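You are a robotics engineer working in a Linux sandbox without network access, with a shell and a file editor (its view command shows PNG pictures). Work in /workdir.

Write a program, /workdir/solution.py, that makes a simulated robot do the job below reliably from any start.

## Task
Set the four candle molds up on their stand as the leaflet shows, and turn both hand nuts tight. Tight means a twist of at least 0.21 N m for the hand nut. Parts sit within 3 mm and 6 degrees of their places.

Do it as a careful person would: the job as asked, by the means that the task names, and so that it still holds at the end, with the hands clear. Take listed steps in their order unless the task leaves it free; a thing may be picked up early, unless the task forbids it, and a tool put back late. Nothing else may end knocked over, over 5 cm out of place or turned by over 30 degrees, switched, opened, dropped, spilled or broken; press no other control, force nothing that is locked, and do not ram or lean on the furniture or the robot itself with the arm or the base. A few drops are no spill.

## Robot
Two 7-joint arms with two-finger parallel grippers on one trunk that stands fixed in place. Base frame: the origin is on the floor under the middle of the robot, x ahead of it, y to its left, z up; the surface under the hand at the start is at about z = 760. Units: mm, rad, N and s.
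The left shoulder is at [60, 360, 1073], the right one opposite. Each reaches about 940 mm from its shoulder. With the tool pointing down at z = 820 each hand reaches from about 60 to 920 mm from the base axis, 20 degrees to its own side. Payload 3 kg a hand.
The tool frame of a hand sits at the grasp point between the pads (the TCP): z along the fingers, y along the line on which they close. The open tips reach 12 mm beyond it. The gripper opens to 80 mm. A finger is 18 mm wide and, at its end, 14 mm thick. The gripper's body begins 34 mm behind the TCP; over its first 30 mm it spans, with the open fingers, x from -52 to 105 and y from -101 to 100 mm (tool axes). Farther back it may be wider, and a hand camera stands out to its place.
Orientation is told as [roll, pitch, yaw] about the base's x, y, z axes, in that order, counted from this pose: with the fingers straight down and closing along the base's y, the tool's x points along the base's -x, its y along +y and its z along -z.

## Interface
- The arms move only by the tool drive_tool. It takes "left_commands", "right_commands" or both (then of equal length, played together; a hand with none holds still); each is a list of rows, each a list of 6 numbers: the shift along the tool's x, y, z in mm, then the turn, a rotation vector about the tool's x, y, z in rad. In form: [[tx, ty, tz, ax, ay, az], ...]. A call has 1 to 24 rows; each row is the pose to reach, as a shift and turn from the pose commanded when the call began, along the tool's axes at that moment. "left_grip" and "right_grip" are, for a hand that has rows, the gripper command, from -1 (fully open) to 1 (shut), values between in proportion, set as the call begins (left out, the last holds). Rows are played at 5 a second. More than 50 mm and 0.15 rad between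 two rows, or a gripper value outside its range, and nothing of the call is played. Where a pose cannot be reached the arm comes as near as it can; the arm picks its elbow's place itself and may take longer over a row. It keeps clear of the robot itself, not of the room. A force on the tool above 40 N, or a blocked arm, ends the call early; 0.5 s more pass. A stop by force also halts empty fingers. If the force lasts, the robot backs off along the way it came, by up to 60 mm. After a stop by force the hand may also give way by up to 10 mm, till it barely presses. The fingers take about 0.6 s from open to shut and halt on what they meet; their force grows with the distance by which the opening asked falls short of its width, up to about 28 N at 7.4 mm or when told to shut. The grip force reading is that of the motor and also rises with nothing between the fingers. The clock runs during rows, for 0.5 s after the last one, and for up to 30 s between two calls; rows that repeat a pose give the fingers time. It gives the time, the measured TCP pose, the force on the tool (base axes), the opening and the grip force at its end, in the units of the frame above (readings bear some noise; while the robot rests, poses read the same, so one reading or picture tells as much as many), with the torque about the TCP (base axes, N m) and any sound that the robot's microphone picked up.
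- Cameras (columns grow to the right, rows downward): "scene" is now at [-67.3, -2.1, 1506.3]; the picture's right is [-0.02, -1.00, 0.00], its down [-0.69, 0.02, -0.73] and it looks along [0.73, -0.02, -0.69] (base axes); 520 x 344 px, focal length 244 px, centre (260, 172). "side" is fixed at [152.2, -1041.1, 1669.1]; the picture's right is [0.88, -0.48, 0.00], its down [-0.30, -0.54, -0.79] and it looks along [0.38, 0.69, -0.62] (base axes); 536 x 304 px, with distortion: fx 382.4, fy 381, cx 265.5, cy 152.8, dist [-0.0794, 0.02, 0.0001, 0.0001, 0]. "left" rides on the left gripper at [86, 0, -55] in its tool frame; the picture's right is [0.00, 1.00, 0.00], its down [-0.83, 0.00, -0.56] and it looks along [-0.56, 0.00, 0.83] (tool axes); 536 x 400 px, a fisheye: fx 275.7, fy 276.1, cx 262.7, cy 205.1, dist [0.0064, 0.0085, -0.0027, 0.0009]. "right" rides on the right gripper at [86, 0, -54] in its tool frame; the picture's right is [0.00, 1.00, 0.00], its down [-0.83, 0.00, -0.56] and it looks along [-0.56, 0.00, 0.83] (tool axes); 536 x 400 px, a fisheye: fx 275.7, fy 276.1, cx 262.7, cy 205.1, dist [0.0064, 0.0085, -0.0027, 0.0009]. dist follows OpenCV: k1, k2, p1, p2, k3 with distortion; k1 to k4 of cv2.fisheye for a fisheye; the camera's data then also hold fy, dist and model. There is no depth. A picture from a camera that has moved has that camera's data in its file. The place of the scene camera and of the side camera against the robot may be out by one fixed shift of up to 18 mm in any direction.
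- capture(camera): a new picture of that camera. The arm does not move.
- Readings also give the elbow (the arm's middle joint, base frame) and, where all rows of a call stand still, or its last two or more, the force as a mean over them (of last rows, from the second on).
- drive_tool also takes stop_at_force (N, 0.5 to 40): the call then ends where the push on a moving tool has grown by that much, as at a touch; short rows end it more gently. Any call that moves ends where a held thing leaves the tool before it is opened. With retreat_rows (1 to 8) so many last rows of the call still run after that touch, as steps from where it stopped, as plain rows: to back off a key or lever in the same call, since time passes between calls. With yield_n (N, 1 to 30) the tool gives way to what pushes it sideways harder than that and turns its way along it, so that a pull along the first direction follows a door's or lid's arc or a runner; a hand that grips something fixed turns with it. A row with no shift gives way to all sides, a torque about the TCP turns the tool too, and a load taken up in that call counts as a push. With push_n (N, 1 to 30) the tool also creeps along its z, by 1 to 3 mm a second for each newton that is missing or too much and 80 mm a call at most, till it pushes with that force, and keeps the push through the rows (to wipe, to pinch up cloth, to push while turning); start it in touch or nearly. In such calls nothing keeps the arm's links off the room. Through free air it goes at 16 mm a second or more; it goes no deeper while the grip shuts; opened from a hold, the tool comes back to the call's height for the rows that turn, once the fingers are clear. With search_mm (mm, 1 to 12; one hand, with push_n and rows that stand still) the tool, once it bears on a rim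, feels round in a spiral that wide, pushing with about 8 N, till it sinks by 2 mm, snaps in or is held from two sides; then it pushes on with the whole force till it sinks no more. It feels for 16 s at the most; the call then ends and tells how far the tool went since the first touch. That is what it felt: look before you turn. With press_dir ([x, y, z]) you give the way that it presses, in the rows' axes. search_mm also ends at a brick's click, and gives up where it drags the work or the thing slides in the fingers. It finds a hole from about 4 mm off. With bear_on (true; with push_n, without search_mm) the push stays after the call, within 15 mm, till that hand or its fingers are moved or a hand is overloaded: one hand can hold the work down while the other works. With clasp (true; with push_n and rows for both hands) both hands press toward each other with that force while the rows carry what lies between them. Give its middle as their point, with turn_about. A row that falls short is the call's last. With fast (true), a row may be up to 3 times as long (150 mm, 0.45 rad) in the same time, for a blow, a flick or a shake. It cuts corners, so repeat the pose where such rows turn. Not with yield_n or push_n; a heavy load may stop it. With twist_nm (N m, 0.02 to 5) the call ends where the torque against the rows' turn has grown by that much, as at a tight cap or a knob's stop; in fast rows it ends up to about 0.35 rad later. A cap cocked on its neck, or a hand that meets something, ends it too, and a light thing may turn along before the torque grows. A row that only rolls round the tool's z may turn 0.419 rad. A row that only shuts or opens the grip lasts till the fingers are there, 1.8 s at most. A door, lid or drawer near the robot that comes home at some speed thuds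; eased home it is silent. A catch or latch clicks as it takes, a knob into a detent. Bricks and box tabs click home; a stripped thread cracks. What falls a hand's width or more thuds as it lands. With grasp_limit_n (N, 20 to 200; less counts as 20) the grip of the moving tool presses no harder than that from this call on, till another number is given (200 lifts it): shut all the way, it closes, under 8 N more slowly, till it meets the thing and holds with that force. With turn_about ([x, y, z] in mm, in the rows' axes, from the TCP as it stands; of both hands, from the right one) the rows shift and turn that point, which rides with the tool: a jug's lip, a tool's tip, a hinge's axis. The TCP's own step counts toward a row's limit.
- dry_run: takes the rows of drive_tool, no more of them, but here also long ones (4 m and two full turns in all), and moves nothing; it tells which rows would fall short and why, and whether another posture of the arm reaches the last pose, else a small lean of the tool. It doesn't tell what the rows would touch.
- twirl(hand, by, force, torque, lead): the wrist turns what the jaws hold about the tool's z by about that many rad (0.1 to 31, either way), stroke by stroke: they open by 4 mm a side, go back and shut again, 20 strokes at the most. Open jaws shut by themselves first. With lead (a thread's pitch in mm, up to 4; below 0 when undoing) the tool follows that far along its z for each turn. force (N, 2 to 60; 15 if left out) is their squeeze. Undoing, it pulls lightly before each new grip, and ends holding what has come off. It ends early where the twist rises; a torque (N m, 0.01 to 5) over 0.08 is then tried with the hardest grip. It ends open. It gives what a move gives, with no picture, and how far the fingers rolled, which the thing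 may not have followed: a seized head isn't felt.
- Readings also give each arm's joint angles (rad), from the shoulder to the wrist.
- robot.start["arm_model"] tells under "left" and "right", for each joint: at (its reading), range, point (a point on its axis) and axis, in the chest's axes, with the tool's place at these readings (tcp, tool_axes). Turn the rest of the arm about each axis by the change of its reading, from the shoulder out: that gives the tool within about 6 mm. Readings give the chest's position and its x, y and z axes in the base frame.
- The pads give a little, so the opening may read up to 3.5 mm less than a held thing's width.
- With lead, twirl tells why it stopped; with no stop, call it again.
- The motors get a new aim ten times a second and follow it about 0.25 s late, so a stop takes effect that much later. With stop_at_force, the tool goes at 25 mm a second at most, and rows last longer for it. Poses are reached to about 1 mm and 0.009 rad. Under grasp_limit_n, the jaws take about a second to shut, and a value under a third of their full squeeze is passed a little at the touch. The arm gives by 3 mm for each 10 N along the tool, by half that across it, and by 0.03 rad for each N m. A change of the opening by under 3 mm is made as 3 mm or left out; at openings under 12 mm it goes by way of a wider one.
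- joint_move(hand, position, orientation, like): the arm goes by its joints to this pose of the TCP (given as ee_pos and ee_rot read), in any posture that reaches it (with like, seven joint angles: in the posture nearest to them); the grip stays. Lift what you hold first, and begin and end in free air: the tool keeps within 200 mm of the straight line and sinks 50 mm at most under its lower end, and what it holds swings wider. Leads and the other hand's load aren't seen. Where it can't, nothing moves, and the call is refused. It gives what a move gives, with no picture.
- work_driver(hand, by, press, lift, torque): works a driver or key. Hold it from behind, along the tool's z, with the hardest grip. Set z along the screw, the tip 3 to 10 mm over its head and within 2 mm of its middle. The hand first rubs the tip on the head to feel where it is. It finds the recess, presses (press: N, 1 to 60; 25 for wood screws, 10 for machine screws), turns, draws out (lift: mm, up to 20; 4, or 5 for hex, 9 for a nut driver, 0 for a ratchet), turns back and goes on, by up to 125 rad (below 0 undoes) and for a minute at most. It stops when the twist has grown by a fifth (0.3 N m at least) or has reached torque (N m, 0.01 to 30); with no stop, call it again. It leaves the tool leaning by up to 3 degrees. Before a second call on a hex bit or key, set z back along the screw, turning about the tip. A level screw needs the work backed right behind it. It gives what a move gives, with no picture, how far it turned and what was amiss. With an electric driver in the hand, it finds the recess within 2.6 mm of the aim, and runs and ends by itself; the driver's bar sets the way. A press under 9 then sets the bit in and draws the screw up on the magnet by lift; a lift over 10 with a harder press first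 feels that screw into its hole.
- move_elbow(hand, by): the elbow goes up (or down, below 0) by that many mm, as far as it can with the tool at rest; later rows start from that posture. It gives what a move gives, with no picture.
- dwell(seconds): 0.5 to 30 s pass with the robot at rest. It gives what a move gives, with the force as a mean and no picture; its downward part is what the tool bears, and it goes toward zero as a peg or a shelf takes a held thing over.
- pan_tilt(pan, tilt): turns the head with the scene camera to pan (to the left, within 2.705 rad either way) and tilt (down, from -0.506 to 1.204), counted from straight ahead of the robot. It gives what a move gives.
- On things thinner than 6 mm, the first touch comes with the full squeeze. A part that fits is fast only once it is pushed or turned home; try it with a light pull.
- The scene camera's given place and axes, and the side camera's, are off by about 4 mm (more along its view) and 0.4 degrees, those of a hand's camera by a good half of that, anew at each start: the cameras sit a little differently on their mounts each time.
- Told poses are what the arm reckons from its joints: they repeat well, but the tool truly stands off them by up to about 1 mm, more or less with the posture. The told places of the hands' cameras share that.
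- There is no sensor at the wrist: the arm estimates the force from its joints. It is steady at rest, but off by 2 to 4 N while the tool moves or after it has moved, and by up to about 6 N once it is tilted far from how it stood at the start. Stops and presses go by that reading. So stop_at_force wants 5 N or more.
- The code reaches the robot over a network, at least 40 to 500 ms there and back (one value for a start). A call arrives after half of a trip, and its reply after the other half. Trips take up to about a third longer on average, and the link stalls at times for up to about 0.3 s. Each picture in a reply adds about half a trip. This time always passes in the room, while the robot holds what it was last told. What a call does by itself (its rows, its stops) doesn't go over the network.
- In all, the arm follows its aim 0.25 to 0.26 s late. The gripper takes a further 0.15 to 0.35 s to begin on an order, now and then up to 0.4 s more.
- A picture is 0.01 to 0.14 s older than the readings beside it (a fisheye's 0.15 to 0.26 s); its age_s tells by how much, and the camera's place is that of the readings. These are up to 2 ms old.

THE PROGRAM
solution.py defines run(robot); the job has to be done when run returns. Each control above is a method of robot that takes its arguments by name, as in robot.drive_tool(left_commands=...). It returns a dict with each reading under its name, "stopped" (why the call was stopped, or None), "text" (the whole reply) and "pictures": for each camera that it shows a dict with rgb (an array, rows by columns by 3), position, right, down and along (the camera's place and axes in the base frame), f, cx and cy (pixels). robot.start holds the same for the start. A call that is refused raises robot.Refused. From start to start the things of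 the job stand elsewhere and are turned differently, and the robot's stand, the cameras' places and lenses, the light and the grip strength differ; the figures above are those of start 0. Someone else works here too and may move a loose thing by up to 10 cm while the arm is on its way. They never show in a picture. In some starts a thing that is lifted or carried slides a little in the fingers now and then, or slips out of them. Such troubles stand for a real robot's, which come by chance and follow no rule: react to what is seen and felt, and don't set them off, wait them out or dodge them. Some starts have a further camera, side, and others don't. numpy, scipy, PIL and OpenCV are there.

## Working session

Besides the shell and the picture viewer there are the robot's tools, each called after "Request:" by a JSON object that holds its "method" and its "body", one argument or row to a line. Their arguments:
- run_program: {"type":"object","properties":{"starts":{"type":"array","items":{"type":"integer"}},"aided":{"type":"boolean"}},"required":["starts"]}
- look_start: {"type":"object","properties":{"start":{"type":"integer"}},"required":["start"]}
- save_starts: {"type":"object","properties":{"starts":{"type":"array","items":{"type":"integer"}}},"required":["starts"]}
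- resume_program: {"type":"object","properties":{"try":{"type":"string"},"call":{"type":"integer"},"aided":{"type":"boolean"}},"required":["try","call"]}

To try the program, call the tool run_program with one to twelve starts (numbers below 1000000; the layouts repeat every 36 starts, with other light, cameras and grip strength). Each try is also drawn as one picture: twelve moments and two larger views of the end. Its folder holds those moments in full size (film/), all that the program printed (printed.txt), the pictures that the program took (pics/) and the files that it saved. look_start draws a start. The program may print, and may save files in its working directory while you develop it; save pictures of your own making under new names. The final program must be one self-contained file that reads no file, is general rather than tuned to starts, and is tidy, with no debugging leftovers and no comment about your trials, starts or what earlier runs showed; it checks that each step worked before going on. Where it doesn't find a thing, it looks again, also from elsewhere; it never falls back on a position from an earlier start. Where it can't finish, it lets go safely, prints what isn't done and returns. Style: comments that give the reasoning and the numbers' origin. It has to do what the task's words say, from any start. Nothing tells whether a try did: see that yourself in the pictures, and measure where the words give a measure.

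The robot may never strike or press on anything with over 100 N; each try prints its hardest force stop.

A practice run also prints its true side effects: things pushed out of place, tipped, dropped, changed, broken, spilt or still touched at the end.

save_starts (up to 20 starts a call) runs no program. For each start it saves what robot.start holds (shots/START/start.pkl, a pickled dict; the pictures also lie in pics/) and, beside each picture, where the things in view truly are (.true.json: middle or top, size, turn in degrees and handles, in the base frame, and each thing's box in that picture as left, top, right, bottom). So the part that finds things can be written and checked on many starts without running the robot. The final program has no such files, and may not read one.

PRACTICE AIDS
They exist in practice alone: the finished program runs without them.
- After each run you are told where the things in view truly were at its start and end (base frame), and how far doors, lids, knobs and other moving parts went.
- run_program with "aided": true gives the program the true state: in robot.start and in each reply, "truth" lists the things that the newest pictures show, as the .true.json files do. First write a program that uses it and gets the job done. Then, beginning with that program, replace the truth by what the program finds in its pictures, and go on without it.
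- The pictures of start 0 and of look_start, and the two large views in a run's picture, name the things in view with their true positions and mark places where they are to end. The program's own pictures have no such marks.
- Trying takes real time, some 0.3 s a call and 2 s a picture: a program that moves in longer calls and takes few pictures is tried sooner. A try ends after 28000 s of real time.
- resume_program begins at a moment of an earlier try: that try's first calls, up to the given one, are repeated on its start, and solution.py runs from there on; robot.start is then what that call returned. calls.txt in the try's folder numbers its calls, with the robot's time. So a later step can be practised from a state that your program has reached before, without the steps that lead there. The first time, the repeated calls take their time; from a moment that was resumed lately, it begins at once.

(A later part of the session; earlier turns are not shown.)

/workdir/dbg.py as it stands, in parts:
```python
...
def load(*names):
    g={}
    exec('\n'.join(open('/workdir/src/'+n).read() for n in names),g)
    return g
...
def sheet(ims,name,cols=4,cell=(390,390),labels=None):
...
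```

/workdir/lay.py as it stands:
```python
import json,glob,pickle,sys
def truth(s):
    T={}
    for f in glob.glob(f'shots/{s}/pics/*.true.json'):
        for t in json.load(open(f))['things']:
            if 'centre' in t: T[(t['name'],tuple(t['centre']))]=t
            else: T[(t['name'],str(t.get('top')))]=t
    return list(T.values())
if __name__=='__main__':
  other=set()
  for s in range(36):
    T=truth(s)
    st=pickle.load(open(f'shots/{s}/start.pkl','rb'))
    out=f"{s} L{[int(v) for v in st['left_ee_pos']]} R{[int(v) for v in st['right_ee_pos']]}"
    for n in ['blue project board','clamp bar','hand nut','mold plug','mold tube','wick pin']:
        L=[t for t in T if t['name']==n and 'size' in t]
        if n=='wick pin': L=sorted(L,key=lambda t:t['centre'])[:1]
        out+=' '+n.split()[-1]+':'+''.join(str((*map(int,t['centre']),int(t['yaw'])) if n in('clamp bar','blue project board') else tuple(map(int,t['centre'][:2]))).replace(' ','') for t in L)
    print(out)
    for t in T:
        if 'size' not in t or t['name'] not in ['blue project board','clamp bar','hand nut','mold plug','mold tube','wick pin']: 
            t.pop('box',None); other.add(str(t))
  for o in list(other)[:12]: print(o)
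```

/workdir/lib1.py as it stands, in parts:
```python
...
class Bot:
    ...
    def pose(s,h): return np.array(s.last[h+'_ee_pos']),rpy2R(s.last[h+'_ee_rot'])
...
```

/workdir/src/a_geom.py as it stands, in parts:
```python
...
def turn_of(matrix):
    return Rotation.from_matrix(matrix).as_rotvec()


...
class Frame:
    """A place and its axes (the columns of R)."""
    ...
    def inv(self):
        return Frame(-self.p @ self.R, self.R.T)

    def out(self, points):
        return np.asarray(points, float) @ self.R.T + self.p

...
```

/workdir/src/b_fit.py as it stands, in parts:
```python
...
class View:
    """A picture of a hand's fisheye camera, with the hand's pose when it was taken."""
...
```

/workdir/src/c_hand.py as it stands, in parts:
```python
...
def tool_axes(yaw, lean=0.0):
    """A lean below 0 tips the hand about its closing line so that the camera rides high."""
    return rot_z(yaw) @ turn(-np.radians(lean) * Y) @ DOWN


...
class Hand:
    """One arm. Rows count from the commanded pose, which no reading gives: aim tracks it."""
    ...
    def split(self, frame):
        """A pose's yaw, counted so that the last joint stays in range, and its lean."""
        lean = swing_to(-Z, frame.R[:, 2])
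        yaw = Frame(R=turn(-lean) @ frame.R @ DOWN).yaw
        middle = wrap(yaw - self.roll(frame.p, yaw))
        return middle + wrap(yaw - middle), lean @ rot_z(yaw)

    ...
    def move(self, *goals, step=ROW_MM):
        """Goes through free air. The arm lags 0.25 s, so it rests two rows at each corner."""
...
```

```bash
cd /workdir && python3 - <<'E'
from lay import *
for s in range(36):
    T=truth(s)
    for t in T:
        if t['name'] in('mold plug','mold tube','hand nut') and (t['tilt']>0 or t['foot_top_z'][0]!=772): t.pop('box',0); print(s,t)
names=set()
for s in range(36):
    for t in truth(s):
        if t['name'] not in('mold plug','mold tube','hand nut','wick pin','clamp bar','teal t-shirt','blue project board','mold stand'): t.pop('box',0); names.add((s,str(t)[:250]))
for n in sorted(names)[:8]: print(n)
E
```

```text
3 {'name': 'mold plug', 'centre': [666.0, 214.0, 781.0], 'size': [40.0, 40.0, 25.0], 'yaw': 131.0, 'tilt': 36, 'foot_top_z': [755.0, 807.0]}
3 {'name': 'mold plug', 'centre': [564.0, 114.0, 780.0], 'size': [40.0, 40.0, 25.0], 'yaw': -14.0, 'tilt': 31, 'foot_top_z': [757.0, 803.0]}
4 {'name': 'mold plug', 'centre': [565.0, -83.0, 780.0], 'size': [40.0, 40.0, 25.0], 'yaw': 167.0, 'tilt': 33, 'foot_top_z': [757.0, 804.0]}
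5 {'name': 'mold plug', 'centre': [566.0, 179.0, 781.0], 'size': [40.0, 40.0, 25.0], 'yaw': 74.0, 'tilt': 38, 'foot_top_z': [755.0, 807.0]}
6 {'name': 'hand nut', 'centre': [651.0, -542.0, 775.0], 'size': [32.0, 32.0, 17.0], 'yaw': 174.0, 'tilt': 90, 'foot_top_z': [754.0, 796.0]}
12 {'name': 'hand nut', 'centre': [556.0, -146.0, 775.0], 'size': [32.0, 32.0, 17.0], 'yaw': -86.0, 'tilt': 90, 'foot_top_z': [754.0, 796.0]}
17 {'name': 'mold plug', 'centre': [847.0, 316.0, 780.0], 'size': [40.0, 40.0, 25.0], 'yaw': 137.0, 'tilt': 31, 'foot_top_z': [755.0, 805.0]}
17 {'name': 'hand nut', 'centre': [685.0, -435.0, 774.0], 'size': [32.0, 32.0, 17.0], 'yaw': 60.0, 'tilt': 51, 'foot_top_z': [752.0, 795.0]}
18 {'name': 'mold plug', 'centre': [564.0, 72.0, 780.0], 'size': [40.0, 40.0, 25.0], 'yaw': 3.0, 'tilt': 31, 'foot_top_z': [759.0, 802.0]}
18 {'name': 'mold plug', 'centre': [567.0, 182.0, 781.0], 'size': [40.0, 40.0, 25.0], 'yaw': 161.0, 'tilt': 42, 'foot_top_z': [756.0, 807.0]}
19 {'name': 'mold plug', 'centre': [636.0, 215.0, 780.0], 'size': [40.0, 40.0, 25.0], 'yaw': -32.0, 'tilt': 32, 'foot_top_z': [755.0, 806.0]}
19 {'name': 'hand nut', 'centre': [657.0, -540.0, 775.0], 'size': [32.0, 32.0, 17.0], 'yaw': 177.0, 'tilt': 90, 'foot_top_z': [754.0, 796.0]}
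20 {'name': 'mold plug', 'centre': [566.0, -77.0, 781.0], 'size': [40.0, 40.0, 25.0], 'yaw': 104.0, 'tilt': 37, 'foot_top_z': [756.0, 806.0]}
21 {'name': 'mold plug', 'centre': [732.0, 214.0, 781.0], 'size': [40.0, 40.0, 25.0], 'yaw': -166.0, 'tilt': 39, 'foot_top_z': [756.0, 806.0]}
23 {'name': 'mold plug', 'centre': [565.0, 28.0, 780.0], 'size': [40.0, 40.0, 25.0], 'yaw': -127.0, 'tilt': 33, 'foot_top_z': [755.0, 806.0]}
25 {'name': 'mold plug', 'centre': [565.0, 230.0, 780.0], 'size': [40.0, 40.0, 25.0], 'yaw': 172.0, 'tilt': 32, 'foot_top_z': [758.0, 803.0]}
28 {'name': 'hand nut', 'centre': [684.0, -535.0, 774.0], 'size': [32.0, 32.0, 17.0], 'yaw': -171.0, 'tilt': 54, 'foot_top_z': [752.0, 796.0]}
29 {'name': 'mold plug', 'centre': [743.0, 213.0, 781.0], 'size': [40.0, 40.0, 25.0], 'yaw': 10.0, 'tilt': 45, 'foot_top_z': [755.0, 808.0]}
31 {'name': 'mold plug', 'centre': [565.0, -35.0, 781.0], 'size': [40.0, 40.0, 25.0], 'yaw': -22.0, 'tilt': 34, 'foot_top_z': [756.0, 805.0]}
32 {'name': 'hand nut', 'centre': [705.0, -486.0, 773.0], 'size': [32.0, 32.0, 17.0], 'yaw': -147.0, 'tilt': 42, 'foot_top_z': [752.0, 795.0]}
34 {'name': 'hand nut', 'centre': [688.0, -484.0, 775.0], 'size': [32.0, 32.0, 17.0], 'yaw': -149.0, 'tilt': 52, 'foot_top_z': [752.0, 798.0]}
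35 {'name': 'mold tube', 'centre': [745.0, 195.0, 778.0], 'size': [37.0, 36.0, 80.0], 'yaw': 179.0, 'tilt': 90, 'foot_top_z': [754.0, 802.0]}
35 {'name': 'mold plug', 'centre': [567.0, 73.0, 781.0], 'size': [40.0, 40.0, 25.0], 'yaw': -128.0, 'tilt': 41, 'foot_top_z': [753.0, 809.0]}
```

View /workdir/runs/008_start35/film.png

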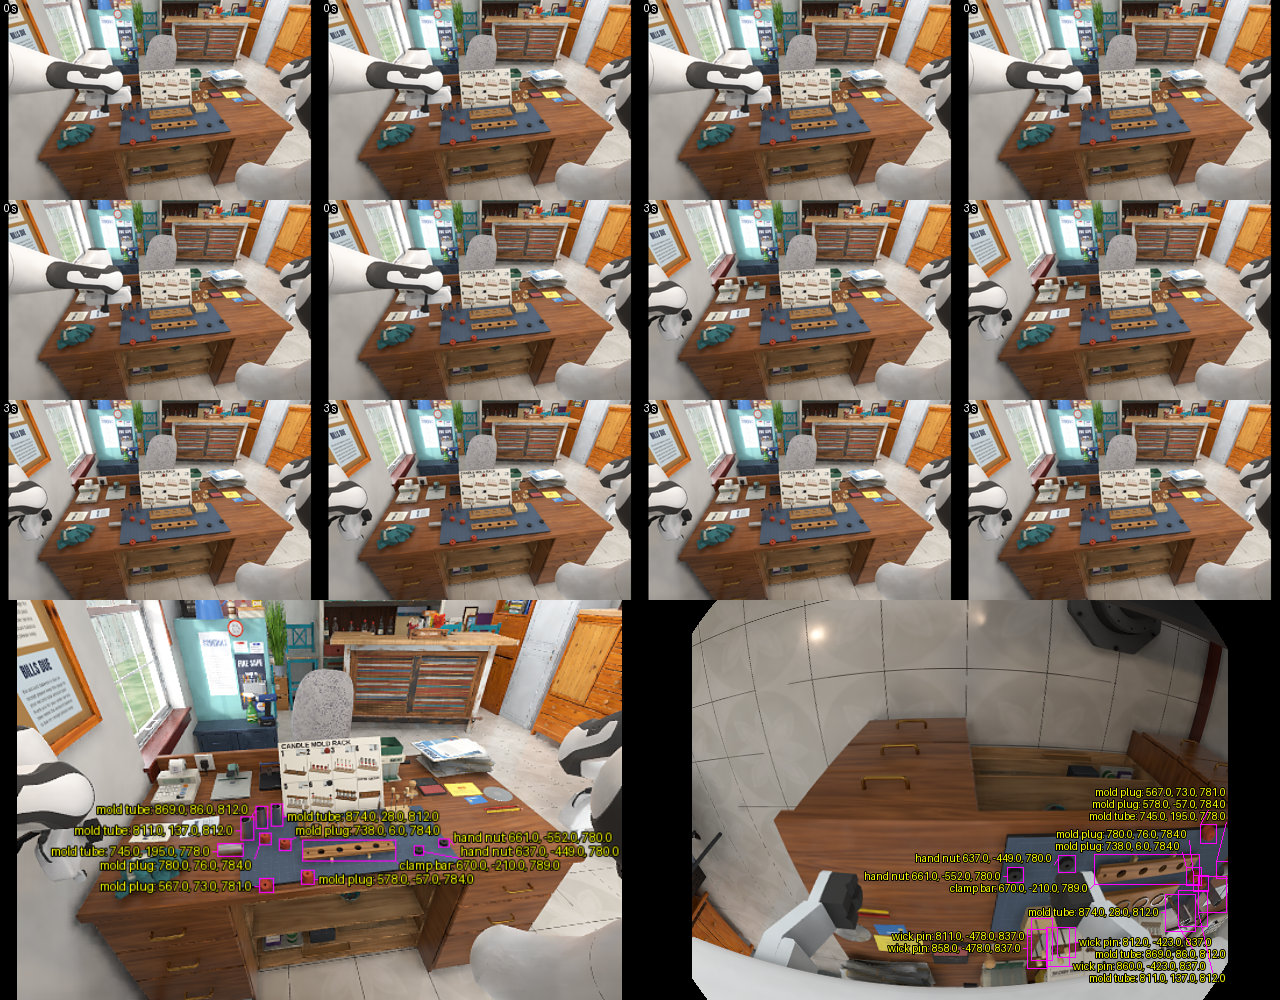

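```bash
cd /workdir && python3 - <<'E'
from dbg import *
np.set_printoptions(precision=2,suppress=True,linewidth=200)
g=load('a_geom.py','b_fit.py'); globals().update(g)
for run in('003_start0','007_start0','007_start72'):
  S=pickle.load(open(f'runs/{run}/shots.pkl','rb'))
  for h in('right','left'):
    A=[];b=[];Rs=[]
    for s in S:
        if s.get('hand','right')!=h or s['tcp'] is None: continue
        v=View(s,Frame(*s['tcp']),80,Frame()); Rs.append(v.tool.R.T@v.told.R)
    if len(Rs)<4: continue
    C=Rotation.from_matrix(Rs).mean().as_matrix()
    for s in S:
        if s.get('hand','right')!=h or s['tcp'] is None: continue
        v=View(s,Frame(*s['tcp']),80,Frame()); R=v.told.R@C.T
        A.append(np.hstack([R,np.eye(3)])); b.append(v.told.p-v.tool.p)
    A=np.vstack(A);b=np.hstack(b); x=np.linalg.lstsq(A,b,rcond=None)[0]
    print(run,h,x,'rms',(A@x-b).reshape(-1,3).std(0),np.degrees(turn_of(C)),np.degrees(np.std([turn_of(C.T@r) for r in Rs],0)))
for s in range(0,36,4):
    st=pickle.load(open(f'shots/{s}/start.pkl','rb')); o=[]
    for h in('right','left'):
        t=Frame(st[h+'_ee_pos'],Rotation.from_euler('xyz',st[h+'_ee_rot']).as_matrix()@np.diag([-1.,1,-1])); v=View(st['pictures'][h],t,80,Frame()); c=t.inv()@v.told; o+=[c.p,np.degrees(turn_of(c.R))]
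    print(s,*o)
E
cat > dev_survey.py <<'E'

import pickle
def run(robot):
    L,R=Hand(robot,'left'),Hand(robot,'right'); out=[]; T={}
    def v(h,p,yaw,lean,tag):
        g=Frame(p,tool_axes(yaw,lean)); h.move(g); r=robot.capture(camera=h.side); 
        for t in r['truth']:
            if 'size' in t: T[(t['name'],tuple(t['centre']))]=t
        pic=dict(r['pictures'][h.side]); pic.update(tcp=(h.pose.p,h.pose.R),tag=tag,hand=h.side,truth=r['truth']); out.append(pic)
        print(tag,h.side,[l for l in h.said.split('\n') if 'elbow' in l])
    L.move(Frame([400,310,1090],tool_axes(-90)))
    v(R,[680,-170,1040],0,-10,'first')
    o=np.array([800,[t for t in T.values() if t['name']=='clamp bar'][0]['centre'][1],772.])
    for d,yaw,lean in(((-40,0,200),0,0),((-30,-30,190),90,-10),((-10,60,190),180,-25),((-20,-200,200),180,-20),((-110,-330,200),180,-10),((0,-250,200),60,0)):
        v(R,o+d,yaw,lean,'r')
    def close(h,sel,yaws):
        for t in list(T.values()):
            if t['name'] in('mold plug','mold tube','hand nut') and t['tilt']>5 and sel(t['centre'][1]):
                c=np.array(t['centre']); h.move(Frame([*c[:2],950],tool_axes(yaws[0],-15)))
                for yaw in yaws: v(h,c+[0,0,100],yaw,-15 if abs(yaw)>100 else 0,t['name'])
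                h.move(Frame([*c[:2],950],tool_axes(yaws[-1],0)))
    close(R,lambda y:y<-50,(180,90,0))
    R.move(Frame([430,-480,1060],tool_axes(90)))
    for d,yaw,lean in(((-30,300,200),-180,-25),((-120,220,200),-180,-15),((-40,160,200),-110,-10),((-70,180,200),-20,0)):
        v(L,o+d,yaw,lean,'l')
    close(L,lambda y:y>=-50,(-180,-110,-20))
    pickle.dump(out,open('shots.pkl','wb'))
E
cat src/a_geom.py src/b_fit.py src/c_hand.py dev_survey.py > solution.py
```

```text
003_start0 right [ 86.08 -19.45 -54.8    0.68  20.36   0.38] rms [0.2  0.42 0.35] [-26.69 -26.8   87.06] [0.07 0.07 0.06]
003_start0 left [ 85.32 -24.19 -54.19  -0.34  24.48   0.28] rms [0.15 0.27 0.54] [-26.73 -26.79  87.02] [0.06 0.03 0.02]
007_start0 right [ 85.7    0.   -54.74   0.17   1.13   0.16] rms [0.23 0.29 0.45] [-26.81 -26.78  87.06] [0.12 0.08 0.14]
007_start0 left [ 85.7   -0.12 -54.49   0.12   0.32   0.5 ] rms [0.27 0.23 0.23] [-26.84 -26.77  87.01] [0.1  0.07 0.11]
007_start72 right [ 85.58   0.16 -54.95  -0.38   0.97   0.05] rms [0.2  0.32 0.39] [-26.82 -26.8   87.08] [0.08 0.07 0.09]
007_start72 left [ 85.58   0.03 -54.33  -0.26   0.48   0.5 ] rms [0.26 0.32 0.28] [-26.82 -26.78  87.03] [0.09 0.09 0.14]
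0 [ 85.7    0.93 -55.3 ] [-26.73 -26.79  86.99] [ 85.6    0.23 -55.1 ] [-26.67 -26.69  87.03]
4 [ 86.37   0.39 -55.04] [-26.87 -26.74  87.08] [ 85.7   0.4 -54.9] [-26.86 -26.79  87.12]
8 [ 84.4   -0.17 -55.1 ] [-26.82 -26.82  87.09] [ 85.5   0.1 -54.8] [-26.75 -26.89  87.11]
12 [ 86.3   0.2 -55. ] [-26.78 -26.75  87.06] [ 85.89   0.3  -54.97] [-26.82 -26.76  87.09]
16 [ 86.19   0.51 -54.97] [-26.73 -26.84  87.02] [ 85.6   -0.17 -54.9 ] [-26.81 -26.79  86.95]
20 [ 85.2   -0.87 -54.7 ] [-26.9  -26.74  87.07] [ 85.3  -0.4 -55. ] [-26.91 -26.78  87.14]
24 [ 85.1   -0.77 -54.8 ] [-26.85 -26.85  87.05] [ 85.5  -0.3 -55. ] [-26.83 -26.84  87.11]
28 [ 85.9    0.87 -55.4 ] [-26.8  -26.78  87.11] [ 85.7    0.44 -54.7 ] [-26.83 -26.84  87.13]
32 [ 86.26  -0.7  -55.01] [-26.7  -26.79  87.01] [ 86.1   0.  -54.9] [-26.65 -26.85  87.07]
```

Request:
{"method": "run_program", "body": {
  "starts": [35,12,17,32],
  "aided": true
}}

```text
start 35: the program crashed; ended at 4 s after 1 calls; force stops 0; side effects: none; picture: runs/009_start35/film.png
truly, at the start (base frame, mm): mold plug middle [738.0, 6.0, 784.0], turned -78.0 degrees; wick pin middle [860.0, -423.0, 837.0], turned -90.0 degrees; mold tube middle [745.0, 195.0, 778.0], turned 179.0 degrees; mold plug middle [780.0, 76.0, 784.0], turned -165.0 degrees; wick pin middle [858.0, -478.0, 837.0], turned -90.0 degrees; mold tube middle [874.0, 28.0, 812.0], turned 45.0 degrees; mold plug middle [578.0, -57.0, 784.0], turned -153.0 degrees; wick pin middle [812.0, -423.0, 837.0], turned -90.0 degrees; mold tube middle [869.0, 86.0, 812.0], turned -7.0 degrees; mold plug middle [567.0, 73.0, 781.0], turned -128.0 degrees; wick pin middle [811.0, -478.0, 837.0], turned -90.0 degrees; mold tube middle [811.0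, 137.0, 812.0], turned 176.0 degrees; clamp bar middle [670.0, -210.0, 789.0], turned -90.0 degrees; hand nut middle [637.0, -449.0, 780.0], turned 39.0 degrees; hand nut middle [661.0, -552.0, 780.0], turned -151.0 degrees; teal t-shirt middle [691.0, 439.0, 791.0], its own corners (two of the hem, then the upper outer ends) [[659.0, 428.0, 769.0], [685.0, 421.0, 761.0], [749.0, 353.0, 761.0], [664.0, 539.0, 762.0]], the middle of its top edge [735.0, 456.0, 762.0], 21% lying open
truly, at the end (base frame, mm): mold plug middle [738.0, 6.0, 784.0], turned -78.0 degrees; wick pin middle [860.0, -423.0, 837.0], turned -90.0 degrees; mold tube middle [745.0, 195.0, 778.0], turned 179.0 degrees; mold plug middle [780.0, 76.0, 784.0], turned -165.0 degrees; wick pin middle [858.0, -478.0, 837.0], turned -90.0 degrees; mold tube middle [874.0, 28.0, 812.0], turned 45.0 degrees; mold plug middle [578.0, -57.0, 784.0], turned -153.0 degrees; wick pin middle [812.0, -423.0, 837.0], turned -90.0 degrees; mold tube middle [869.0, 86.0, 812.0], turned -7.0 degrees; mold plug middle [567.0, 73.0, 781.0], turned -128.0 degrees; wick pin middle [811.0, -478.0, 837.0], turned -90.0 degrees; mold tube middle [811.0, 137.0, 812.0], turned 176.0 degrees; clamp bar middle [670.0, -210.0, 789.0], turned -90.0 degrees; hand nut middle [637.0, -449.0, 780.0], turned 39.0 degrees; hand nut middle [661.0, -552.0, 780.0], turned -151.0 degrees; breaker panel door middle [213.0, 528.0, 1300.0], turned to 0.0 degrees (shut 0.0, open 110.0)
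truly, parts that move: breaker panel door turns from 0 (shut) to 110 (open) degrees: 0 at the start, 0 to 0 on the way, 0 at the end
Traceback (most recent call last):
  File "solution.py", line 536, in run
    L.move(Frame([400,310,1090],tool_axes(-90)))
    ~~~~~~^^^^^^^^^^^^^^^^^^^^^^^^^^^^^^^^^^^^^^
  File "solution.py", line 504, in move
    raise Trouble(f"the {self.side} arm was stopped: {self.stopped}")
<run_path>.Trouble: the left arm was stopped: stopped in row 13 (left hand): the arm was blocked (forearm on something outside); the commanded pose is now the measured one

start 12: the program ran to its end; ended at 60 s after 32 calls; force stops 0; side effects: none; picture: runs/009_start12/film.png
truly, at the start (base frame, mm): mold plug middle [720.0, 55.0, 784.0], turned -90.0 degrees; wick pin middle [860.0, -373.0, 837.0], turned -90.0 degrees; mold tube middle [861.0, 71.0, 812.0], turned -55.0 degrees; mold plug middle [795.0, 117.0, 784.0], turned 117.0 degrees; wick pin middle [858.0, -428.0, 837.0], turned -90.0 degrees; mold tube middle [824.0, 200.0, 812.0], turned -105.0 degrees; mold plug middle [597.0, -36.0, 784.0], turned 96.0 degrees; wick pin middle [812.0, -373.0, 837.0], turned -90.0 degrees; mold tube middle [860.0, 135.0, 812.0], turned -108.0 degrees; mold plug middle [628.0, 186.0, 784.0], turned -144.0 degrees; wick pin middle [811.0, -428.0, 837.0], turned -90.0 degrees; mold tube middle [760.0, 193.0, 812.0], turned -88.0 degrees; clamp bar middle [670.0, -160.0, 789.0], turned -90.0 degrees; hand nut middle [604.0, -246.0, 780.0], turned -81.0 degrees; hand nut middle [556.0, -146.0, 775.0], turned -86.0 degrees; teal t-shirt middle [691.0, 489.0, 791.0], its own corners (two of the hem, then the upper outer ends) [[659.0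, 478.0, 769.0], [685.0, 472.0, 761.0], [749.0, 403.0, 761.0], [664.0, 589.0, 762.0]], the middle of its top edge [734.0, 506.0, 762.0], 21% lying open
truly, at the end (base frame, mm): mold plug middle [720.0, 55.0, 784.0], turned -90.0 degrees; wick pin middle [860.0, -373.0, 837.0], turned -90.0 degrees; mold tube middle [861.0, 71.0, 812.0], turned -55.0 degrees; mold plug middle [795.0, 117.0, 784.0], turned 117.0 degrees; wick pin middle [858.0, -428.0, 837.0], turned -90.0 degrees; mold tube middle [824.0, 200.0, 812.0], turned -105.0 degrees; mold plug middle [597.0, -36.0, 784.0], turned 96.0 degrees; wick pin middle [812.0, -373.0, 837.0], turned -90.0 degrees; mold tube middle [860.0, 135.0, 812.0], turned -108.0 degrees; mold plug middle [628.0, 186.0, 784.0], turned -144.0 degrees; wick pin middle [811.0, -428.0, 837.0], turned -90.0 degrees; mold tube middle [760.0, 193.0, 812.0], turned -88.0 degrees; clamp bar middle [670.0, -160.0, 789.0], turned -90.0 degrees; hand nut middle [604.0, -246.0, 780.0], turned -81.0 degrees; hand nut middle [556.0, -146.0, 775.0], turned -86.0 degrees; mold stand middle [800.0, -160.0, 841.0], turned -90.0 degrees
truly, parts that move: breaker panel door turns from 0 (shut) to 110 (open) degrees: 0 at the start, 0 to 0 on the way, 0 at the end
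first right ['left_elbow: [-62.8, 411.9, 1371.0]', 'right_elbow: [287.0, -376.9, 1307.1]']
r right ['left_elbow: [-62.8, 411.9, 1371.0]', 'right_elbow: [332.1, -363.0, 1254.1]']
r right ['left_elbow: [-62.8, 411.9, 1371.0]', 'right_elbow: [347.1, -372.0, 1228.0]']
r right ['left_elbow: [-62.8, 411.9, 1371.0]', 'right_elbow: [347.0, -393.0, 1226.1]']
r right ['left_elbow: [-63.1, 410.9, 1371.0]', 'right_elbow: [280.0, -519.9, 1253.1]']
r right ['left_elbow: [-63.1, 412.1, 1371.0]', 'right_elbow: [201.1, -568.2, 1282.0]']
r right ['left_elbow: [-63.1, 412.1, 1371.0]', 'right_elbow: [325.8, -461.1, 1231.8]']
hand nut right ['left_elbow: [-63.1, 412.1, 1371.0]', 'right_elbow: [259.9, -444.0, 1316.8]']
hand nut right ['left_elbow: [-63.1, 412.1, 1371.0]', 'right_elbow: [264.0, -417.1, 1322.2]']
hand nut right ['left_elbow: [-63.1, 412.1, 1371.0]', 'right_elbow: [244.0, -366.0, 1342.9]']
l left ['left_elbow: [279.8, 291.0, 1305.1]', 'right_elbow: [4.0, -304.2, 1390.0]']
l left ['left_elbow: [244.2, 271.9, 1328.0]', 'right_elbow: [3.2, -304.0, 1390.0]']
l left ['left_elbow: [328.0, 199.9, 1169.8]', 'right_elbow: [3.9, -304.0, 1390.0]']
l left ['left_elbow: [292.9, 207.0, 1243.1]', 'right_elbow: [3.9, -304.0, 1390.0]']

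start 17: the program ran to its end; ended at 70 s after 40 calls; force stops 0; side effects: none; picture: runs/009_start17/film.png
truly, at the start (base frame, mm): mold plug middle [774.0, 164.0, 784.0], turned -64.0 degrees; wick pin middle [860.0, -273.0, 837.0], turned -90.0 degrees; mold tube middle [865.0, 155.0, 812.0], turned -90.0 degrees; mold plug middle [704.0, 223.0, 784.0], turned 98.0 degrees; wick pin middle [858.0, -328.0, 837.0], turned -90.0 degrees; mold tube middle [869.0, 217.0, 812.0], turned 48.0 degrees; mold plug middle [847.0, 316.0, 780.0], turned 137.0 degrees; wick pin middle [812.0, -273.0, 837.0], turned -90.0 degrees; mold tube middle [775.0, 297.0, 812.0], turned 54.0 degrees; mold plug middle [661.0, 160.0, 784.0], turned -61.0 degrees; wick pin middle [811.0, -328.0, 837.0], turned -90.0 degrees; mold tube middle [694.0, 290.0, 812.0], turned 66.0 degrees; clamp bar middle [670.0, -60.0, 789.0], turned -90.0 degrees; hand nut middle [610.0, -110.0, 780.0], turned -103.0 degrees; hand nut middle [685.0, -435.0, 774.0], turned 60.0 degrees; teal t-shirt middle [691.0, 589.0, 791.0], its own corners (two of the hem, then the upper outer ends) [[659.0, 578.0, 769.0], [685.0, 571.0, 761.0], [749.0, 503.0, 761.0], [664.0, 689.0, 762.0]], the middle of its top edge [735.0, 606.0, 762.0], 21% lying open
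truly, at the end (base frame, mm): mold plug middle [774.0, 164.0, 784.0], turned -64.0 degrees; wick pin middle [860.0, -273.0, 837.0], turned -90.0 degrees; mold tube middle [865.0, 155.0, 812.0], turned -90.0 degrees; mold plug middle [704.0, 223.0, 784.0], turned 98.0 degrees; wick pin middle [858.0, -328.0, 837.0], turned -90.0 degrees; mold tube middle [869.0, 217.0, 812.0], turned 48.0 degrees; mold plug middle [847.0, 316.0, 780.0], turned 137.0 degrees; wick pin middle [812.0, -273.0, 837.0], turned -90.0 degrees; mold tube middle [775.0, 297.0, 812.0], turned 54.0 degrees; mold plug middle [661.0, 160.0, 784.0], turned -61.0 degrees; wick pin middle [811.0, -328.0, 837.0], turned -90.0 degrees; mold tube middle [694.0, 290.0, 812.0], turned 66.0 degrees; clamp bar middle [670.0, -60.0, 789.0], turned -90.0 degrees; hand nut middle [610.0, -110.0, 780.0], turned -103.0 degrees; hand nut middle [685.0, -435.0, 774.0], turned 60.0 degrees; folded booklet middle [910.0, 480.0, 761.0], turned 5.0 degrees
first right ['left_elbow: [-63.9, 407.0, 1371.0]', 'right_elbow: [260.0, -302.9, 1325.0]']
r right ['left_elbow: [-63.9, 407.0, 1371.0]', 'right_elbow: [322.1, -249.1, 1233.0]']
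r right ['left_elbow: [-63.9, 407.0, 1371.0]', 'right_elbow: [338.0, -259.0, 1211.1]']
r right ['left_elbow: [-63.9, 407.0, 1371.0]', 'right_elbow: [330.1, -266.9, 1231.9]']
r right ['left_elbow: [-63.9, 407.0, 1371.0]', 'right_elbow: [288.9, -386.0, 1305.3]']
r right ['left_elbow: [-63.9, 407.0, 1371.0]', 'right_elbow: [224.1, -417.1, 1350.1]']
r right ['left_elbow: [-63.9, 407.0, 1371.0]', 'right_elbow: [330.0, -363.1, 1256.9]']
hand nut right ['left_elbow: [-63.9, 407.0, 1371.0]', 'right_elbow: [257.9, -448.9, 1317.0]']
hand nut right ['left_elbow: [-63.9, 407.0, 1371.0]', 'right_elbow: [279.0, -408.1, 1310.0]']
hand nut right ['left_elbow: [-63.9, 407.0, 1371.0]', 'right_elbow: [283.1, -372.9, 1311.2]']
l left ['left_elbow: [270.0, 321.0, 1320.0]', 'right_elbow: [-17.9, -370.8, 1390.0]']
l left ['left_elbow: [227.9, 307.0, 1348.1]', 'right_elbow: [-17.9, -370.8, 1390.0]']
l left ['left_elbow: [305.1, 236.9, 1250.1]', 'right_elbow: [-17.9, -370.8, 1390.0]']
l left ['left_elbow: [277.0, 236.0, 1283.0]', 'right_elbow: [-17.9, -370.8, 1390.0]']
mold plug left ['left_elbow: [352.0, 351.0, 1219.0]', 'right_elbow: [-17.9, -370.8, 1390.0]']
mold plug left ['left_elbow: [362.1, 295.0, 1177.9]', 'right_elbow: [-17.9, -370.8, 1390.0]']
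mold plug left ['left_elbow: [371.9, 313.0, 1156.0]', 'right_elbow: [-17.9, -370.8, 1390.0]']

start 32: the program ran to its end; ended at 68 s after 32 calls; force stops 0; side effects: none; picture: runs/009_start32/film.png
truly, at the start (base frame, mm): mold plug middle [720.0, 105.0, 784.0], turned -90.0 degrees; wick pin middle [860.0, -323.0, 837.0], turned -90.0 degrees; mold tube middle [824.0, 99.0, 812.0], turned 71.0 degrees; mold plug middle [703.0, 168.0, 784.0], turned 116.0 degrees; wick pin middle [858.0, -378.0, 837.0], turned -90.0 degrees; mold tube middle [865.0, 180.0, 812.0], turned -90.0 degrees; mold plug middle [581.0, 150.0, 784.0], turned 50.0 degrees; wick pin middle [812.0, -323.0, 837.0], turned -90.0 degrees; mold tube middle [878.0, 245.0, 812.0], turned -6.0 degrees; mold plug middle [601.0, -39.0, 784.0], turned -64.0 degrees; wick pin middle [811.0, -378.0, 837.0], turned -90.0 degrees; mold tube middle [786.0, 225.0, 812.0], turned -46.0 degrees; clamp bar middle [670.0, -110.0, 789.0], turned -90.0 degrees; hand nut middle [600.0, -325.0, 780.0], turned 97.0 degrees; hand nut middle [705.0, -486.0, 773.0], turned -147.0 degrees
truly, at the end (base frame, mm): mold plug middle [720.0, 105.0, 784.0], turned -90.0 degrees; wick pin middle [860.0, -323.0, 837.0], turned -90.0 degrees; mold tube middle [824.0, 99.0, 812.0], turned 71.0 degrees; mold plug middle [703.0, 168.0, 784.0], turned 116.0 degrees; wick pin middle [858.0, -378.0, 837.0], turned -90.0 degrees; mold tube middle [865.0, 180.0, 812.0], turned -90.0 degrees; mold plug middle [581.0, 150.0, 784.0], turned 50.0 degrees; wick pin middle [812.0, -323.0, 837.0], turned -90.0 degrees; mold tube middle [878.0, 245.0, 812.0], turned -6.0 degrees; mold plug middle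 [601.0, -39.0, 784.0], turned -64.0 degrees; wick pin middle [811.0, -378.0, 837.0], turned -90.0 degrees; mold tube middle [786.0, 225.0, 812.0], turned -46.0 degrees; clamp bar middle [670.0, -110.0, 789.0], turned -90.0 degrees; hand nut middle [600.0, -325.0, 780.0], turned 97.0 degrees; hand nut middle [705.0, -486.0, 773.0], turned -147.0 degrees; mold stand middle [800.0, -110.0, 841.0], turned -90.0 degrees
truly, parts that move: breaker panel door turns from 0 (shut) to 110 (open) degrees: 0 at the start, 0 to 0 on the way, 0 at the end
first right ['left_elbow: [-59.0, 430.0, 1369.0]', 'right_elbow: [275.9, -348.9, 1317.1]']
r right ['left_elbow: [-59.0, 430.0, 1369.0]', 'right_elbow: [332.0, -315.0, 1247.1]']
r right ['left_elbow: [-59.0, 430.0, 1369.0]', 'right_elbow: [346.8, -323.9, 1224.0]']
r right ['left_elbow: [-59.0, 430.0, 1369.0]', 'right_elbow: [345.0, -339.1, 1231.0]']
r right ['left_elbow: [-59.0, 430.0, 1369.0]', 'right_elbow: [288.1, -466.2, 1281.0]']
r right ['left_elbow: [-59.0, 430.0, 1369.0]', 'right_elbow: [213.1, -508.9, 1320.3]']
r right ['left_elbow: [-59.0, 430.0, 1369.0]', 'right_elbow: [329.9, -423.1, 1246.0]']
hand nut right ['left_elbow: [-59.0, 430.0, 1369.0]', 'right_elbow: [246.0, -543.0, 1270.1]']
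hand nut right ['left_elbow: [-59.0, 430.0, 1369.0]', 'right_elbow: [278.0, -492.2, 1276.9]']
hand nut right ['left_elbow: [-59.0, 430.0, 1369.0]', 'right_elbow: [285.9, -451.0, 1289.9]']
l left ['left_elbow: [272.0, 296.1, 1312.9]', 'right_elbow: [8.9, -293.0, 1388.1]']
l left ['left_elbow: [231.0, 279.0, 1338.8]', 'right_elbow: [8.9, -293.0, 1388.1]']
l left ['left_elbow: [311.1, 213.1, 1221.2]', 'right_elbow: [8.9, -293.0, 1388.1]']
l left ['left_elbow: [279.0, 206.8, 1261.0]', 'right_elbow: [9.1, -293.0, 1388.9]']
```

```bash
cd /workdir && cat runs/009_start35/calls.txt | cut -c1-300; ls runs/009_start35; python3 - <<'E'
import pickle,numpy as np,json,glob
for s in range(36):
    st=pickle.load(open(f'shots/{s}/start.pkl','rb'))
    print(s,np.round(st['left_ee_pos']),np.round(st['left_elbow']),np.round(st['left_joint angles'],2),np.round(st['right_elbow']))
st=pickle.load(open(f'shots/35/start.pkl','rb')); print(st['arm_model']['left'])
E
```

```text
1 3.8 s drive_tool
calls.txt
film
film.png
pics
printed.txt
solution.py
0 [ 486.  202. 1040.] [  62.  350. 1399.] [ 0.24 -0.24  0.12  2.42  0.04  0.96  0.33] [ 153. -352. 1386.]
1 [ 564.  213. 1076.] [ 117.  341. 1394.] [ 0.18 -0.07  0.1   2.14  0.01  1.07  0.28] [ 145. -340. 1388.]
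2 [ 578.  258. 1117.] [ 112.  348. 1395.] [ 0.12 -0.09  0.07  2.06  0.    1.18  0.19] [  81. -346. 1399.]
3 [ 560.  218. 1034.] [ 126.  340. 1392.] [ 0.19 -0.04  0.09  2.22  0.    0.96  0.27] [ 140. -337. 1389.]
4 [ 574.  259. 1066.] [ 120.  346. 1394.] [ 0.07 -0.07  0.12  2.16  0.01  1.05  0.19] [  43. -345. 1399.]
5 [ 590.  240. 1071.] [ 137.  342. 1390.] [ 0.16 -0.01  0.06  2.08  0.    1.07  0.22] [ 137. -346. 1390.]
6 [ 546.  197. 1125.] [  94.  343. 1397.] [ 0.2  -0.14  0.12  2.09  0.02  1.19  0.31] [ 100. -421. 1391.]
7 [ 588.  230. 1064.] [ 138.  340. 1389.] [ 0.16 -0.    0.09  2.09  0.    1.05  0.24] [ 120. -350. 1394.]
8 [ 526.  190. 1114.] [  79.  347. 1399.] [ 0.25 -0.19  0.09  2.17  0.02  1.16  0.34] [ 171. -338. 1379.]
9 [ 544.  350. 1043.] [  92.  359. 1398.] [ 0.01 -0.16  0.01  2.33  0.    0.97  0.02] [ 145. -344. 1388.]
10 [ 549.  204. 1030.] [ 121.  339. 1393.] [ 0.21 -0.06  0.1   2.25  0.01  0.95  0.3 ] [  35. -334. 1398.]
11 [ 487.  217. 1092.] [  39.  353. 1399.] [ 0.18 -0.31  0.13  2.35  0.04  1.1   0.29] [ 170. -329. 1379.]
12 [ 604.  202. 1107.] [ 148.  335. 1386.] [ 0.2   0.03  0.09  1.94 -0.    1.17  0.28] [ 162. -506. 1347.]
13 [ 582.  221. 1085.] [ 130.  340. 1391.] [ 0.16 -0.03  0.1   2.07  0.    1.1   0.26] [  56. -355. 1400.]
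14 [ 555.  286. 1028.] [ 113.  351. 1395.] [ 0.09 -0.09  0.05  2.29  0.    0.94  0.14] [ 174. -339. 1378.]
15 [ 592.  335. 1123.] [ 117.  357. 1395.] [ 0.04 -0.08  0.01  2.03  0.    1.19  0.04] [  31. -336. 1397.]
16 [ 512.  282. 1019.] [  77.  352. 1399.] [ 0.1  -0.2   0.07  2.44  0.02  0.9   0.16] [  42. -351. 1399.]
17 [ 512.  361. 1045.] [  59.  358. 1400.] [-0.03 -0.26  0.03  2.43  0.01  0.97 -0.01] [ 143. -320. 1386.]
18 [ 581.  337. 1118.] [ 107.  358. 1396.] [ 0.05 -0.11 -0.01  2.08  0.    1.18  0.04] [ 125. -350. 1393.]
19 [ 563.  364. 1053.] [ 106.  359. 1396.] [-0.04 -0.11  0.04  2.25  0.    1.   -0.01] [  40. -349. 1399.]
20 [ 492.  186. 1116.] [  48.  350. 1399.] [ 0.22 -0.28  0.15  2.26  0.04  1.16  0.35] [  34. -342. 1398.]
21 [ 519.  182. 1074.] [  86.  345. 1398.] [ 0.28 -0.17  0.09  2.25  0.02  1.05  0.36] [  14. -335. 1395.]
22 [ 585.  244. 1106.] [ 123.  344. 1393.] [ 0.09 -0.05  0.12  2.04  0.01  1.15  0.21] [ 132. -346. 1391.]
23 [ 598.  287. 1018.] [ 156.  348. 1385.] [ 0.09  0.04  0.04  2.16 -0.    0.94  0.14] [  22. -332. 1396.]
24 [ 608.  260. 1060.] [ 153.  344. 1386.] [ 0.12  0.04  0.06  2.05 -0.    1.05  0.18] [  64. -353. 1399.]
25 [ 551.  428. 1017.] [ 114.  367. 1395.] [-0.16 -0.09  0.02  2.32  0.    0.91 -0.14] [ 120. -326. 1392.]
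26 [ 532.  193. 1049.] [ 103.  342. 1396.] [ 0.26 -0.11  0.08  2.26  0.01  0.99  0.33] [ 117. -345. 1394.]
27 [ 460.  256. 1107.] [  -2.  354. 1394.] [ 0.1  -0.44  0.14  2.42  0.07  1.16  0.2 ] [ 136. -336. 1390.]
28 [ 509.  159. 1119.] [  74.  347. 1399.] [ 0.31 -0.2   0.1   2.17  0.02  1.17  0.41] [ 117. -351. 1394.]
29 [ 614.  276. 1056.] [ 157.  346. 1385.] [ 0.09  0.05  0.06  2.05 -0.    1.04  0.15] [  27. -334. 1397.]
30 [ 580.  307. 1078.] [ 117.  353. 1395.] [ 0.07 -0.08  0.04  2.14  0.    1.08  0.1 ] [ 115. -342. 1394.]
31 [ 597.  211. 1032.] [ 161.  334. 1383.] [ 0.19  0.07  0.08  2.09 -0.01  0.98  0.27] [ 112. -342. 1395.]
32 [ 478.  190. 1085.] [  41.  351. 1399.] [ 0.22 -0.3   0.16  2.36  0.05  1.08  0.34] [  40. -341. 1398.]
33 [ 608.  229. 1109.] [ 147.  340. 1387.] [ 0.13  0.02  0.11  1.94 -0.    1.18  0.24] [  99. -420. 1392.]
34 [ 500.  234. 1047.] [  62.  348. 1399.] [ 0.13 -0.24  0.14  2.4   0.04  0.98  0.25] [ 182. -310. 1372.]
35 [ 540.  144. 1073.] [ 116.  333. 1394.] [ 0.32 -0.06  0.1   2.14  0.01  1.07  0.42] [  29. -327. 1396.]
{'at': [0.32498, -0.06388, 0.09617, 2.13925, 0.00698, 1.06552, 0.41713], 'range': [[-2.86234, 2.86234], [-1.72788, 1.72788], [-2.86234, 2.86234], [0.10472, 3.03687], [-2.86234, 2.86234], [-0.57596, 3.12414], [-3.64774, 2.07694]], 'point': [[60.0, 360.0, 0.0], [60.0, 360.0, 0.0], [40.9, 366.4, 315.4], [116.0, 332.8, 320.6], [459.5, 179.8, 207.0], [459.5, 179.8, 207.0], [540.0, 144.1, 100.1]], 'axis': [[0.0, 0.0, -1.0], [0.3192, 0.9477, 0.0], [0.0604, -0.0204, -0.998], [0.4085, 0.9127, 0.0061], [-0.8001, 0.3549, 0.4837], [0.4055, 0.9141, 0.0], [-0.0003, 0.0001, 1.0]], 'slides': [False, False, False, False, False, False, False], 'tcp': [540.0, 144.1, 0.1], 'tool_axes': [[-1.0, 0.0003, -0.0003], [0.0003, 1.0, -0.0001], [0.0003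, -0.0001, -1.0]]}
```

```bash
cd /workdir && ls shots/35/pics shots/10/pics; python3 - <<'E'
from dbg import *
ims=[];lab=[]
for s in (35,12,17,32):
    try: S=pickle.load(open(f'runs/009_start{s}/shots.pkl','rb'))
    except: continue
    for i,p in enumerate(S):
        if len(p['tag'])>5: ims.append(np.ascontiguousarray(p['rgb'][::-1,::-1][80:330,140:400])); lab.append((s,i))
sheet(ims,'v/a.png',6,(260,250),lab)
E
```

```text
shots/10/pics:
000_left.json
000_left.png
000_left.true.json
000_right.json
000_right.png
000_right.true.json
000_scene.json
000_scene.png
000_scene.true.json
000_side.json
000_side.png
000_side.true.json

shots/35/pics:
000_left.json
000_left.png
000_left.true.json
000_right.json
000_right.png
000_right.true.json
000_scene.json
000_scene.png
000_scene.true.json
000_side.json
000_side.png
000_side.true.json
```

View /workdir/v/a.png

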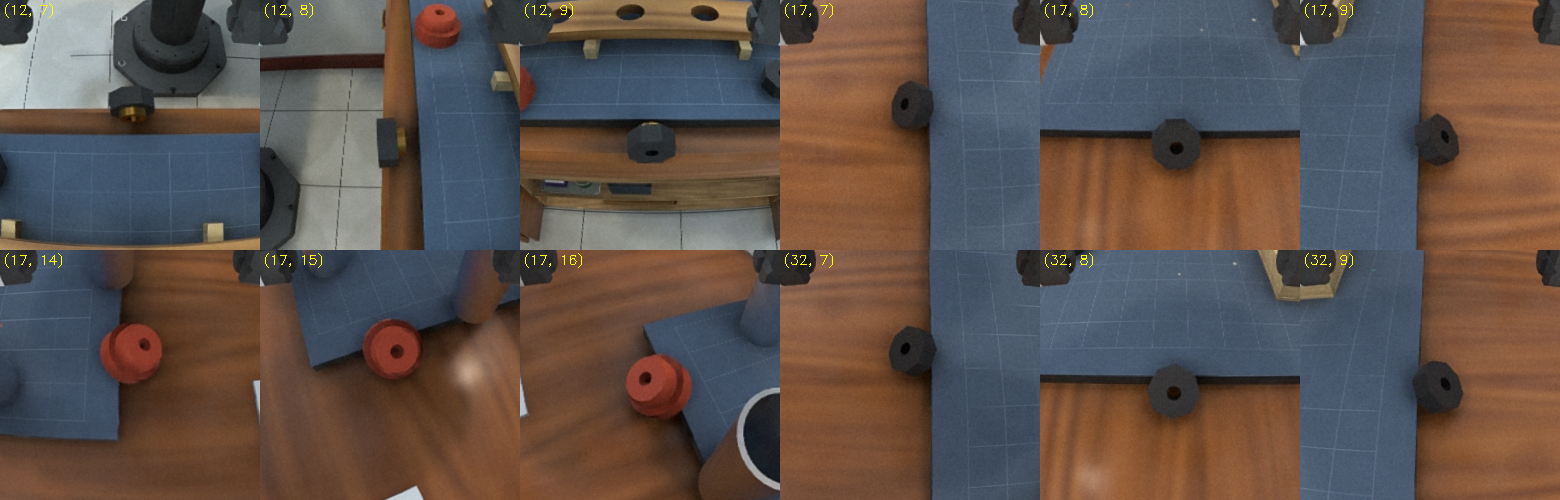

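```bash
cd /workdir && sed -i 's/Frame(\[400,310,1090\],tool_axes(-90))/Frame([660,350,1060],tool_axes(-90))/; s/Frame(\[430,-480,1060\],tool_axes(90))/Frame([560,-430,1060],tool_axes(90))/' dev_survey.py && sed -i "s/^    pickle.dump(out/    L.move(Frame([660,350,1060],tool_axes(-90))); print(L.said); print(robot.move_elbow(hand='left',by=100)['text']); print(robot.move_elbow(hand='right',by=100)['text'])\n    pickle.dump(out/" dev_survey.py && cat src/a_geom.py src/b_fit.py src/c_hand.py dev_survey.py > solution.py
```

```text
(no output)
```

Request:
{"method": "run_program", "body": {
  "starts": [35],
  "aided": true
}}

```text
start 35: the program crashed; ended at 37 s after 21 calls; force stops 0; side effects: none; picture: runs/010_start35/film.png
truly, at the start (base frame, mm): mold plug middle [738.0, 6.0, 784.0], turned -78.0 degrees; wick pin middle [860.0, -423.0, 837.0], turned -90.0 degrees; mold tube middle [745.0, 195.0, 778.0], turned 179.0 degrees; mold plug middle [780.0, 76.0, 784.0], turned -165.0 degrees; wick pin middle [858.0, -478.0, 837.0], turned -90.0 degrees; mold tube middle [874.0, 28.0, 812.0], turned 45.0 degrees; mold plug middle [578.0, -57.0, 784.0], turned -153.0 degrees; wick pin middle [812.0, -423.0, 837.0], turned -90.0 degrees; mold tube middle [869.0, 86.0, 812.0], turned -7.0 degrees; mold plug middle [567.0, 73.0, 781.0], turned -128.0 degrees; wick pin middle [811.0, -478.0, 837.0], turned -90.0 degrees; mold tube middle [811.0, 137.0, 812.0], turned 176.0 degrees; clamp bar middle [670.0, -210.0, 789.0], turned -90.0 degrees; hand nut middle [637.0, -449.0, 780.0], turned 39.0 degrees; hand nut middle [661.0, -552.0, 780.0], turned -151.0 degrees; teal t-shirt middle [691.0, 439.0, 791.0], its own corners (two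 of the hem, then the upper outer ends) [[659.0, 428.0, 769.0], [685.0, 421.0, 761.0], [749.0, 353.0, 761.0], [664.0, 539.0, 762.0]], the middle of its top edge [735.0, 456.0, 762.0], 21% lying open
truly, at the end (base frame, mm): mold plug middle [738.0, 6.0, 784.0], turned -78.0 degrees; wick pin middle [860.0, -423.0, 837.0], turned -90.0 degrees; mold tube middle [745.0, 195.0, 778.0], turned 179.0 degrees; mold plug middle [780.0, 76.0, 784.0], turned -165.0 degrees; wick pin middle [858.0, -478.0, 837.0], turned -90.0 degrees; mold tube middle [874.0, 28.0, 812.0], turned 45.0 degrees; mold plug middle [578.0, -57.0, 784.0], turned -153.0 degrees; wick pin middle [812.0, -423.0, 837.0], turned -90.0 degrees; mold tube middle [869.0, 86.0, 812.0], turned -7.0 degrees; mold plug middle [567.0, 73.0, 781.0], turned -128.0 degrees; wick pin middle [811.0, -478.0, 837.0], turned -90.0 degrees; mold tube middle [811.0, 137.0, 812.0], turned 176.0 degrees; clamp bar middle [670.0, -210.0, 789.0], turned -90.0 degrees; hand nut middle [637.0, -449.0, 780.0], turned 39.0 degrees; hand nut middle [661.0, -552.0, 780.0], turned -151.0 degrees; mold stand middle [800.0, -210.0, 841.0], turned -90.0 degrees
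first right ['left_elbow: [192.8, 355.0, 1371.1]', 'right_elbow: [279.1, -357.0, 1315.9]']
r right ['left_elbow: [192.9, 353.9, 1370.8]', 'right_elbow: [317.0, -365.0, 1274.0]']
r right ['left_elbow: [192.9, 353.9, 1370.8]', 'right_elbow: [333.1, -379.0, 1251.0]']
r right ['left_elbow: [192.9, 353.9, 1370.8]', 'right_elbow: [330.1, -404.1, 1252.0]']
r right ['left_elbow: [194.0, 354.0, 1371.1]', 'right_elbow: [270.0, -512.1, 1270.9]']
r right ['left_elbow: [194.0, 354.0, 1371.1]', 'right_elbow: [200.2, -551.9, 1296.8]']
r right ['left_elbow: [194.0, 354.9, 1371.1]', 'right_elbow: [324.0, -460.9, 1235.9]']
l left ['left_elbow: [292.9, 292.1, 1290.9]', 'right_elbow: [114.0, -317.9, 1392.1]']
l left ['left_elbow: [264.1, 269.0, 1311.8]', 'right_elbow: [114.0, -317.9, 1392.1]']
Traceback (most recent call last):
  File "solution.py", line 550, in run
    v(L,o+d,yaw,lean,'l')
    ~^^^^^^^^^^^^^^^^^^^^
  File "solution.py", line 531, in v
    g=Frame(p,tool_axes(yaw,lean)); h.move(g); r=robot.capture(camera=h.side);
                                    ~~~~~~^^^
  File "solution.py", line 507, in move
    raise Trouble(f"the {self.side} arm fell short of its goal")
<run_path>.Trouble: the left arm fell short of its goal
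```

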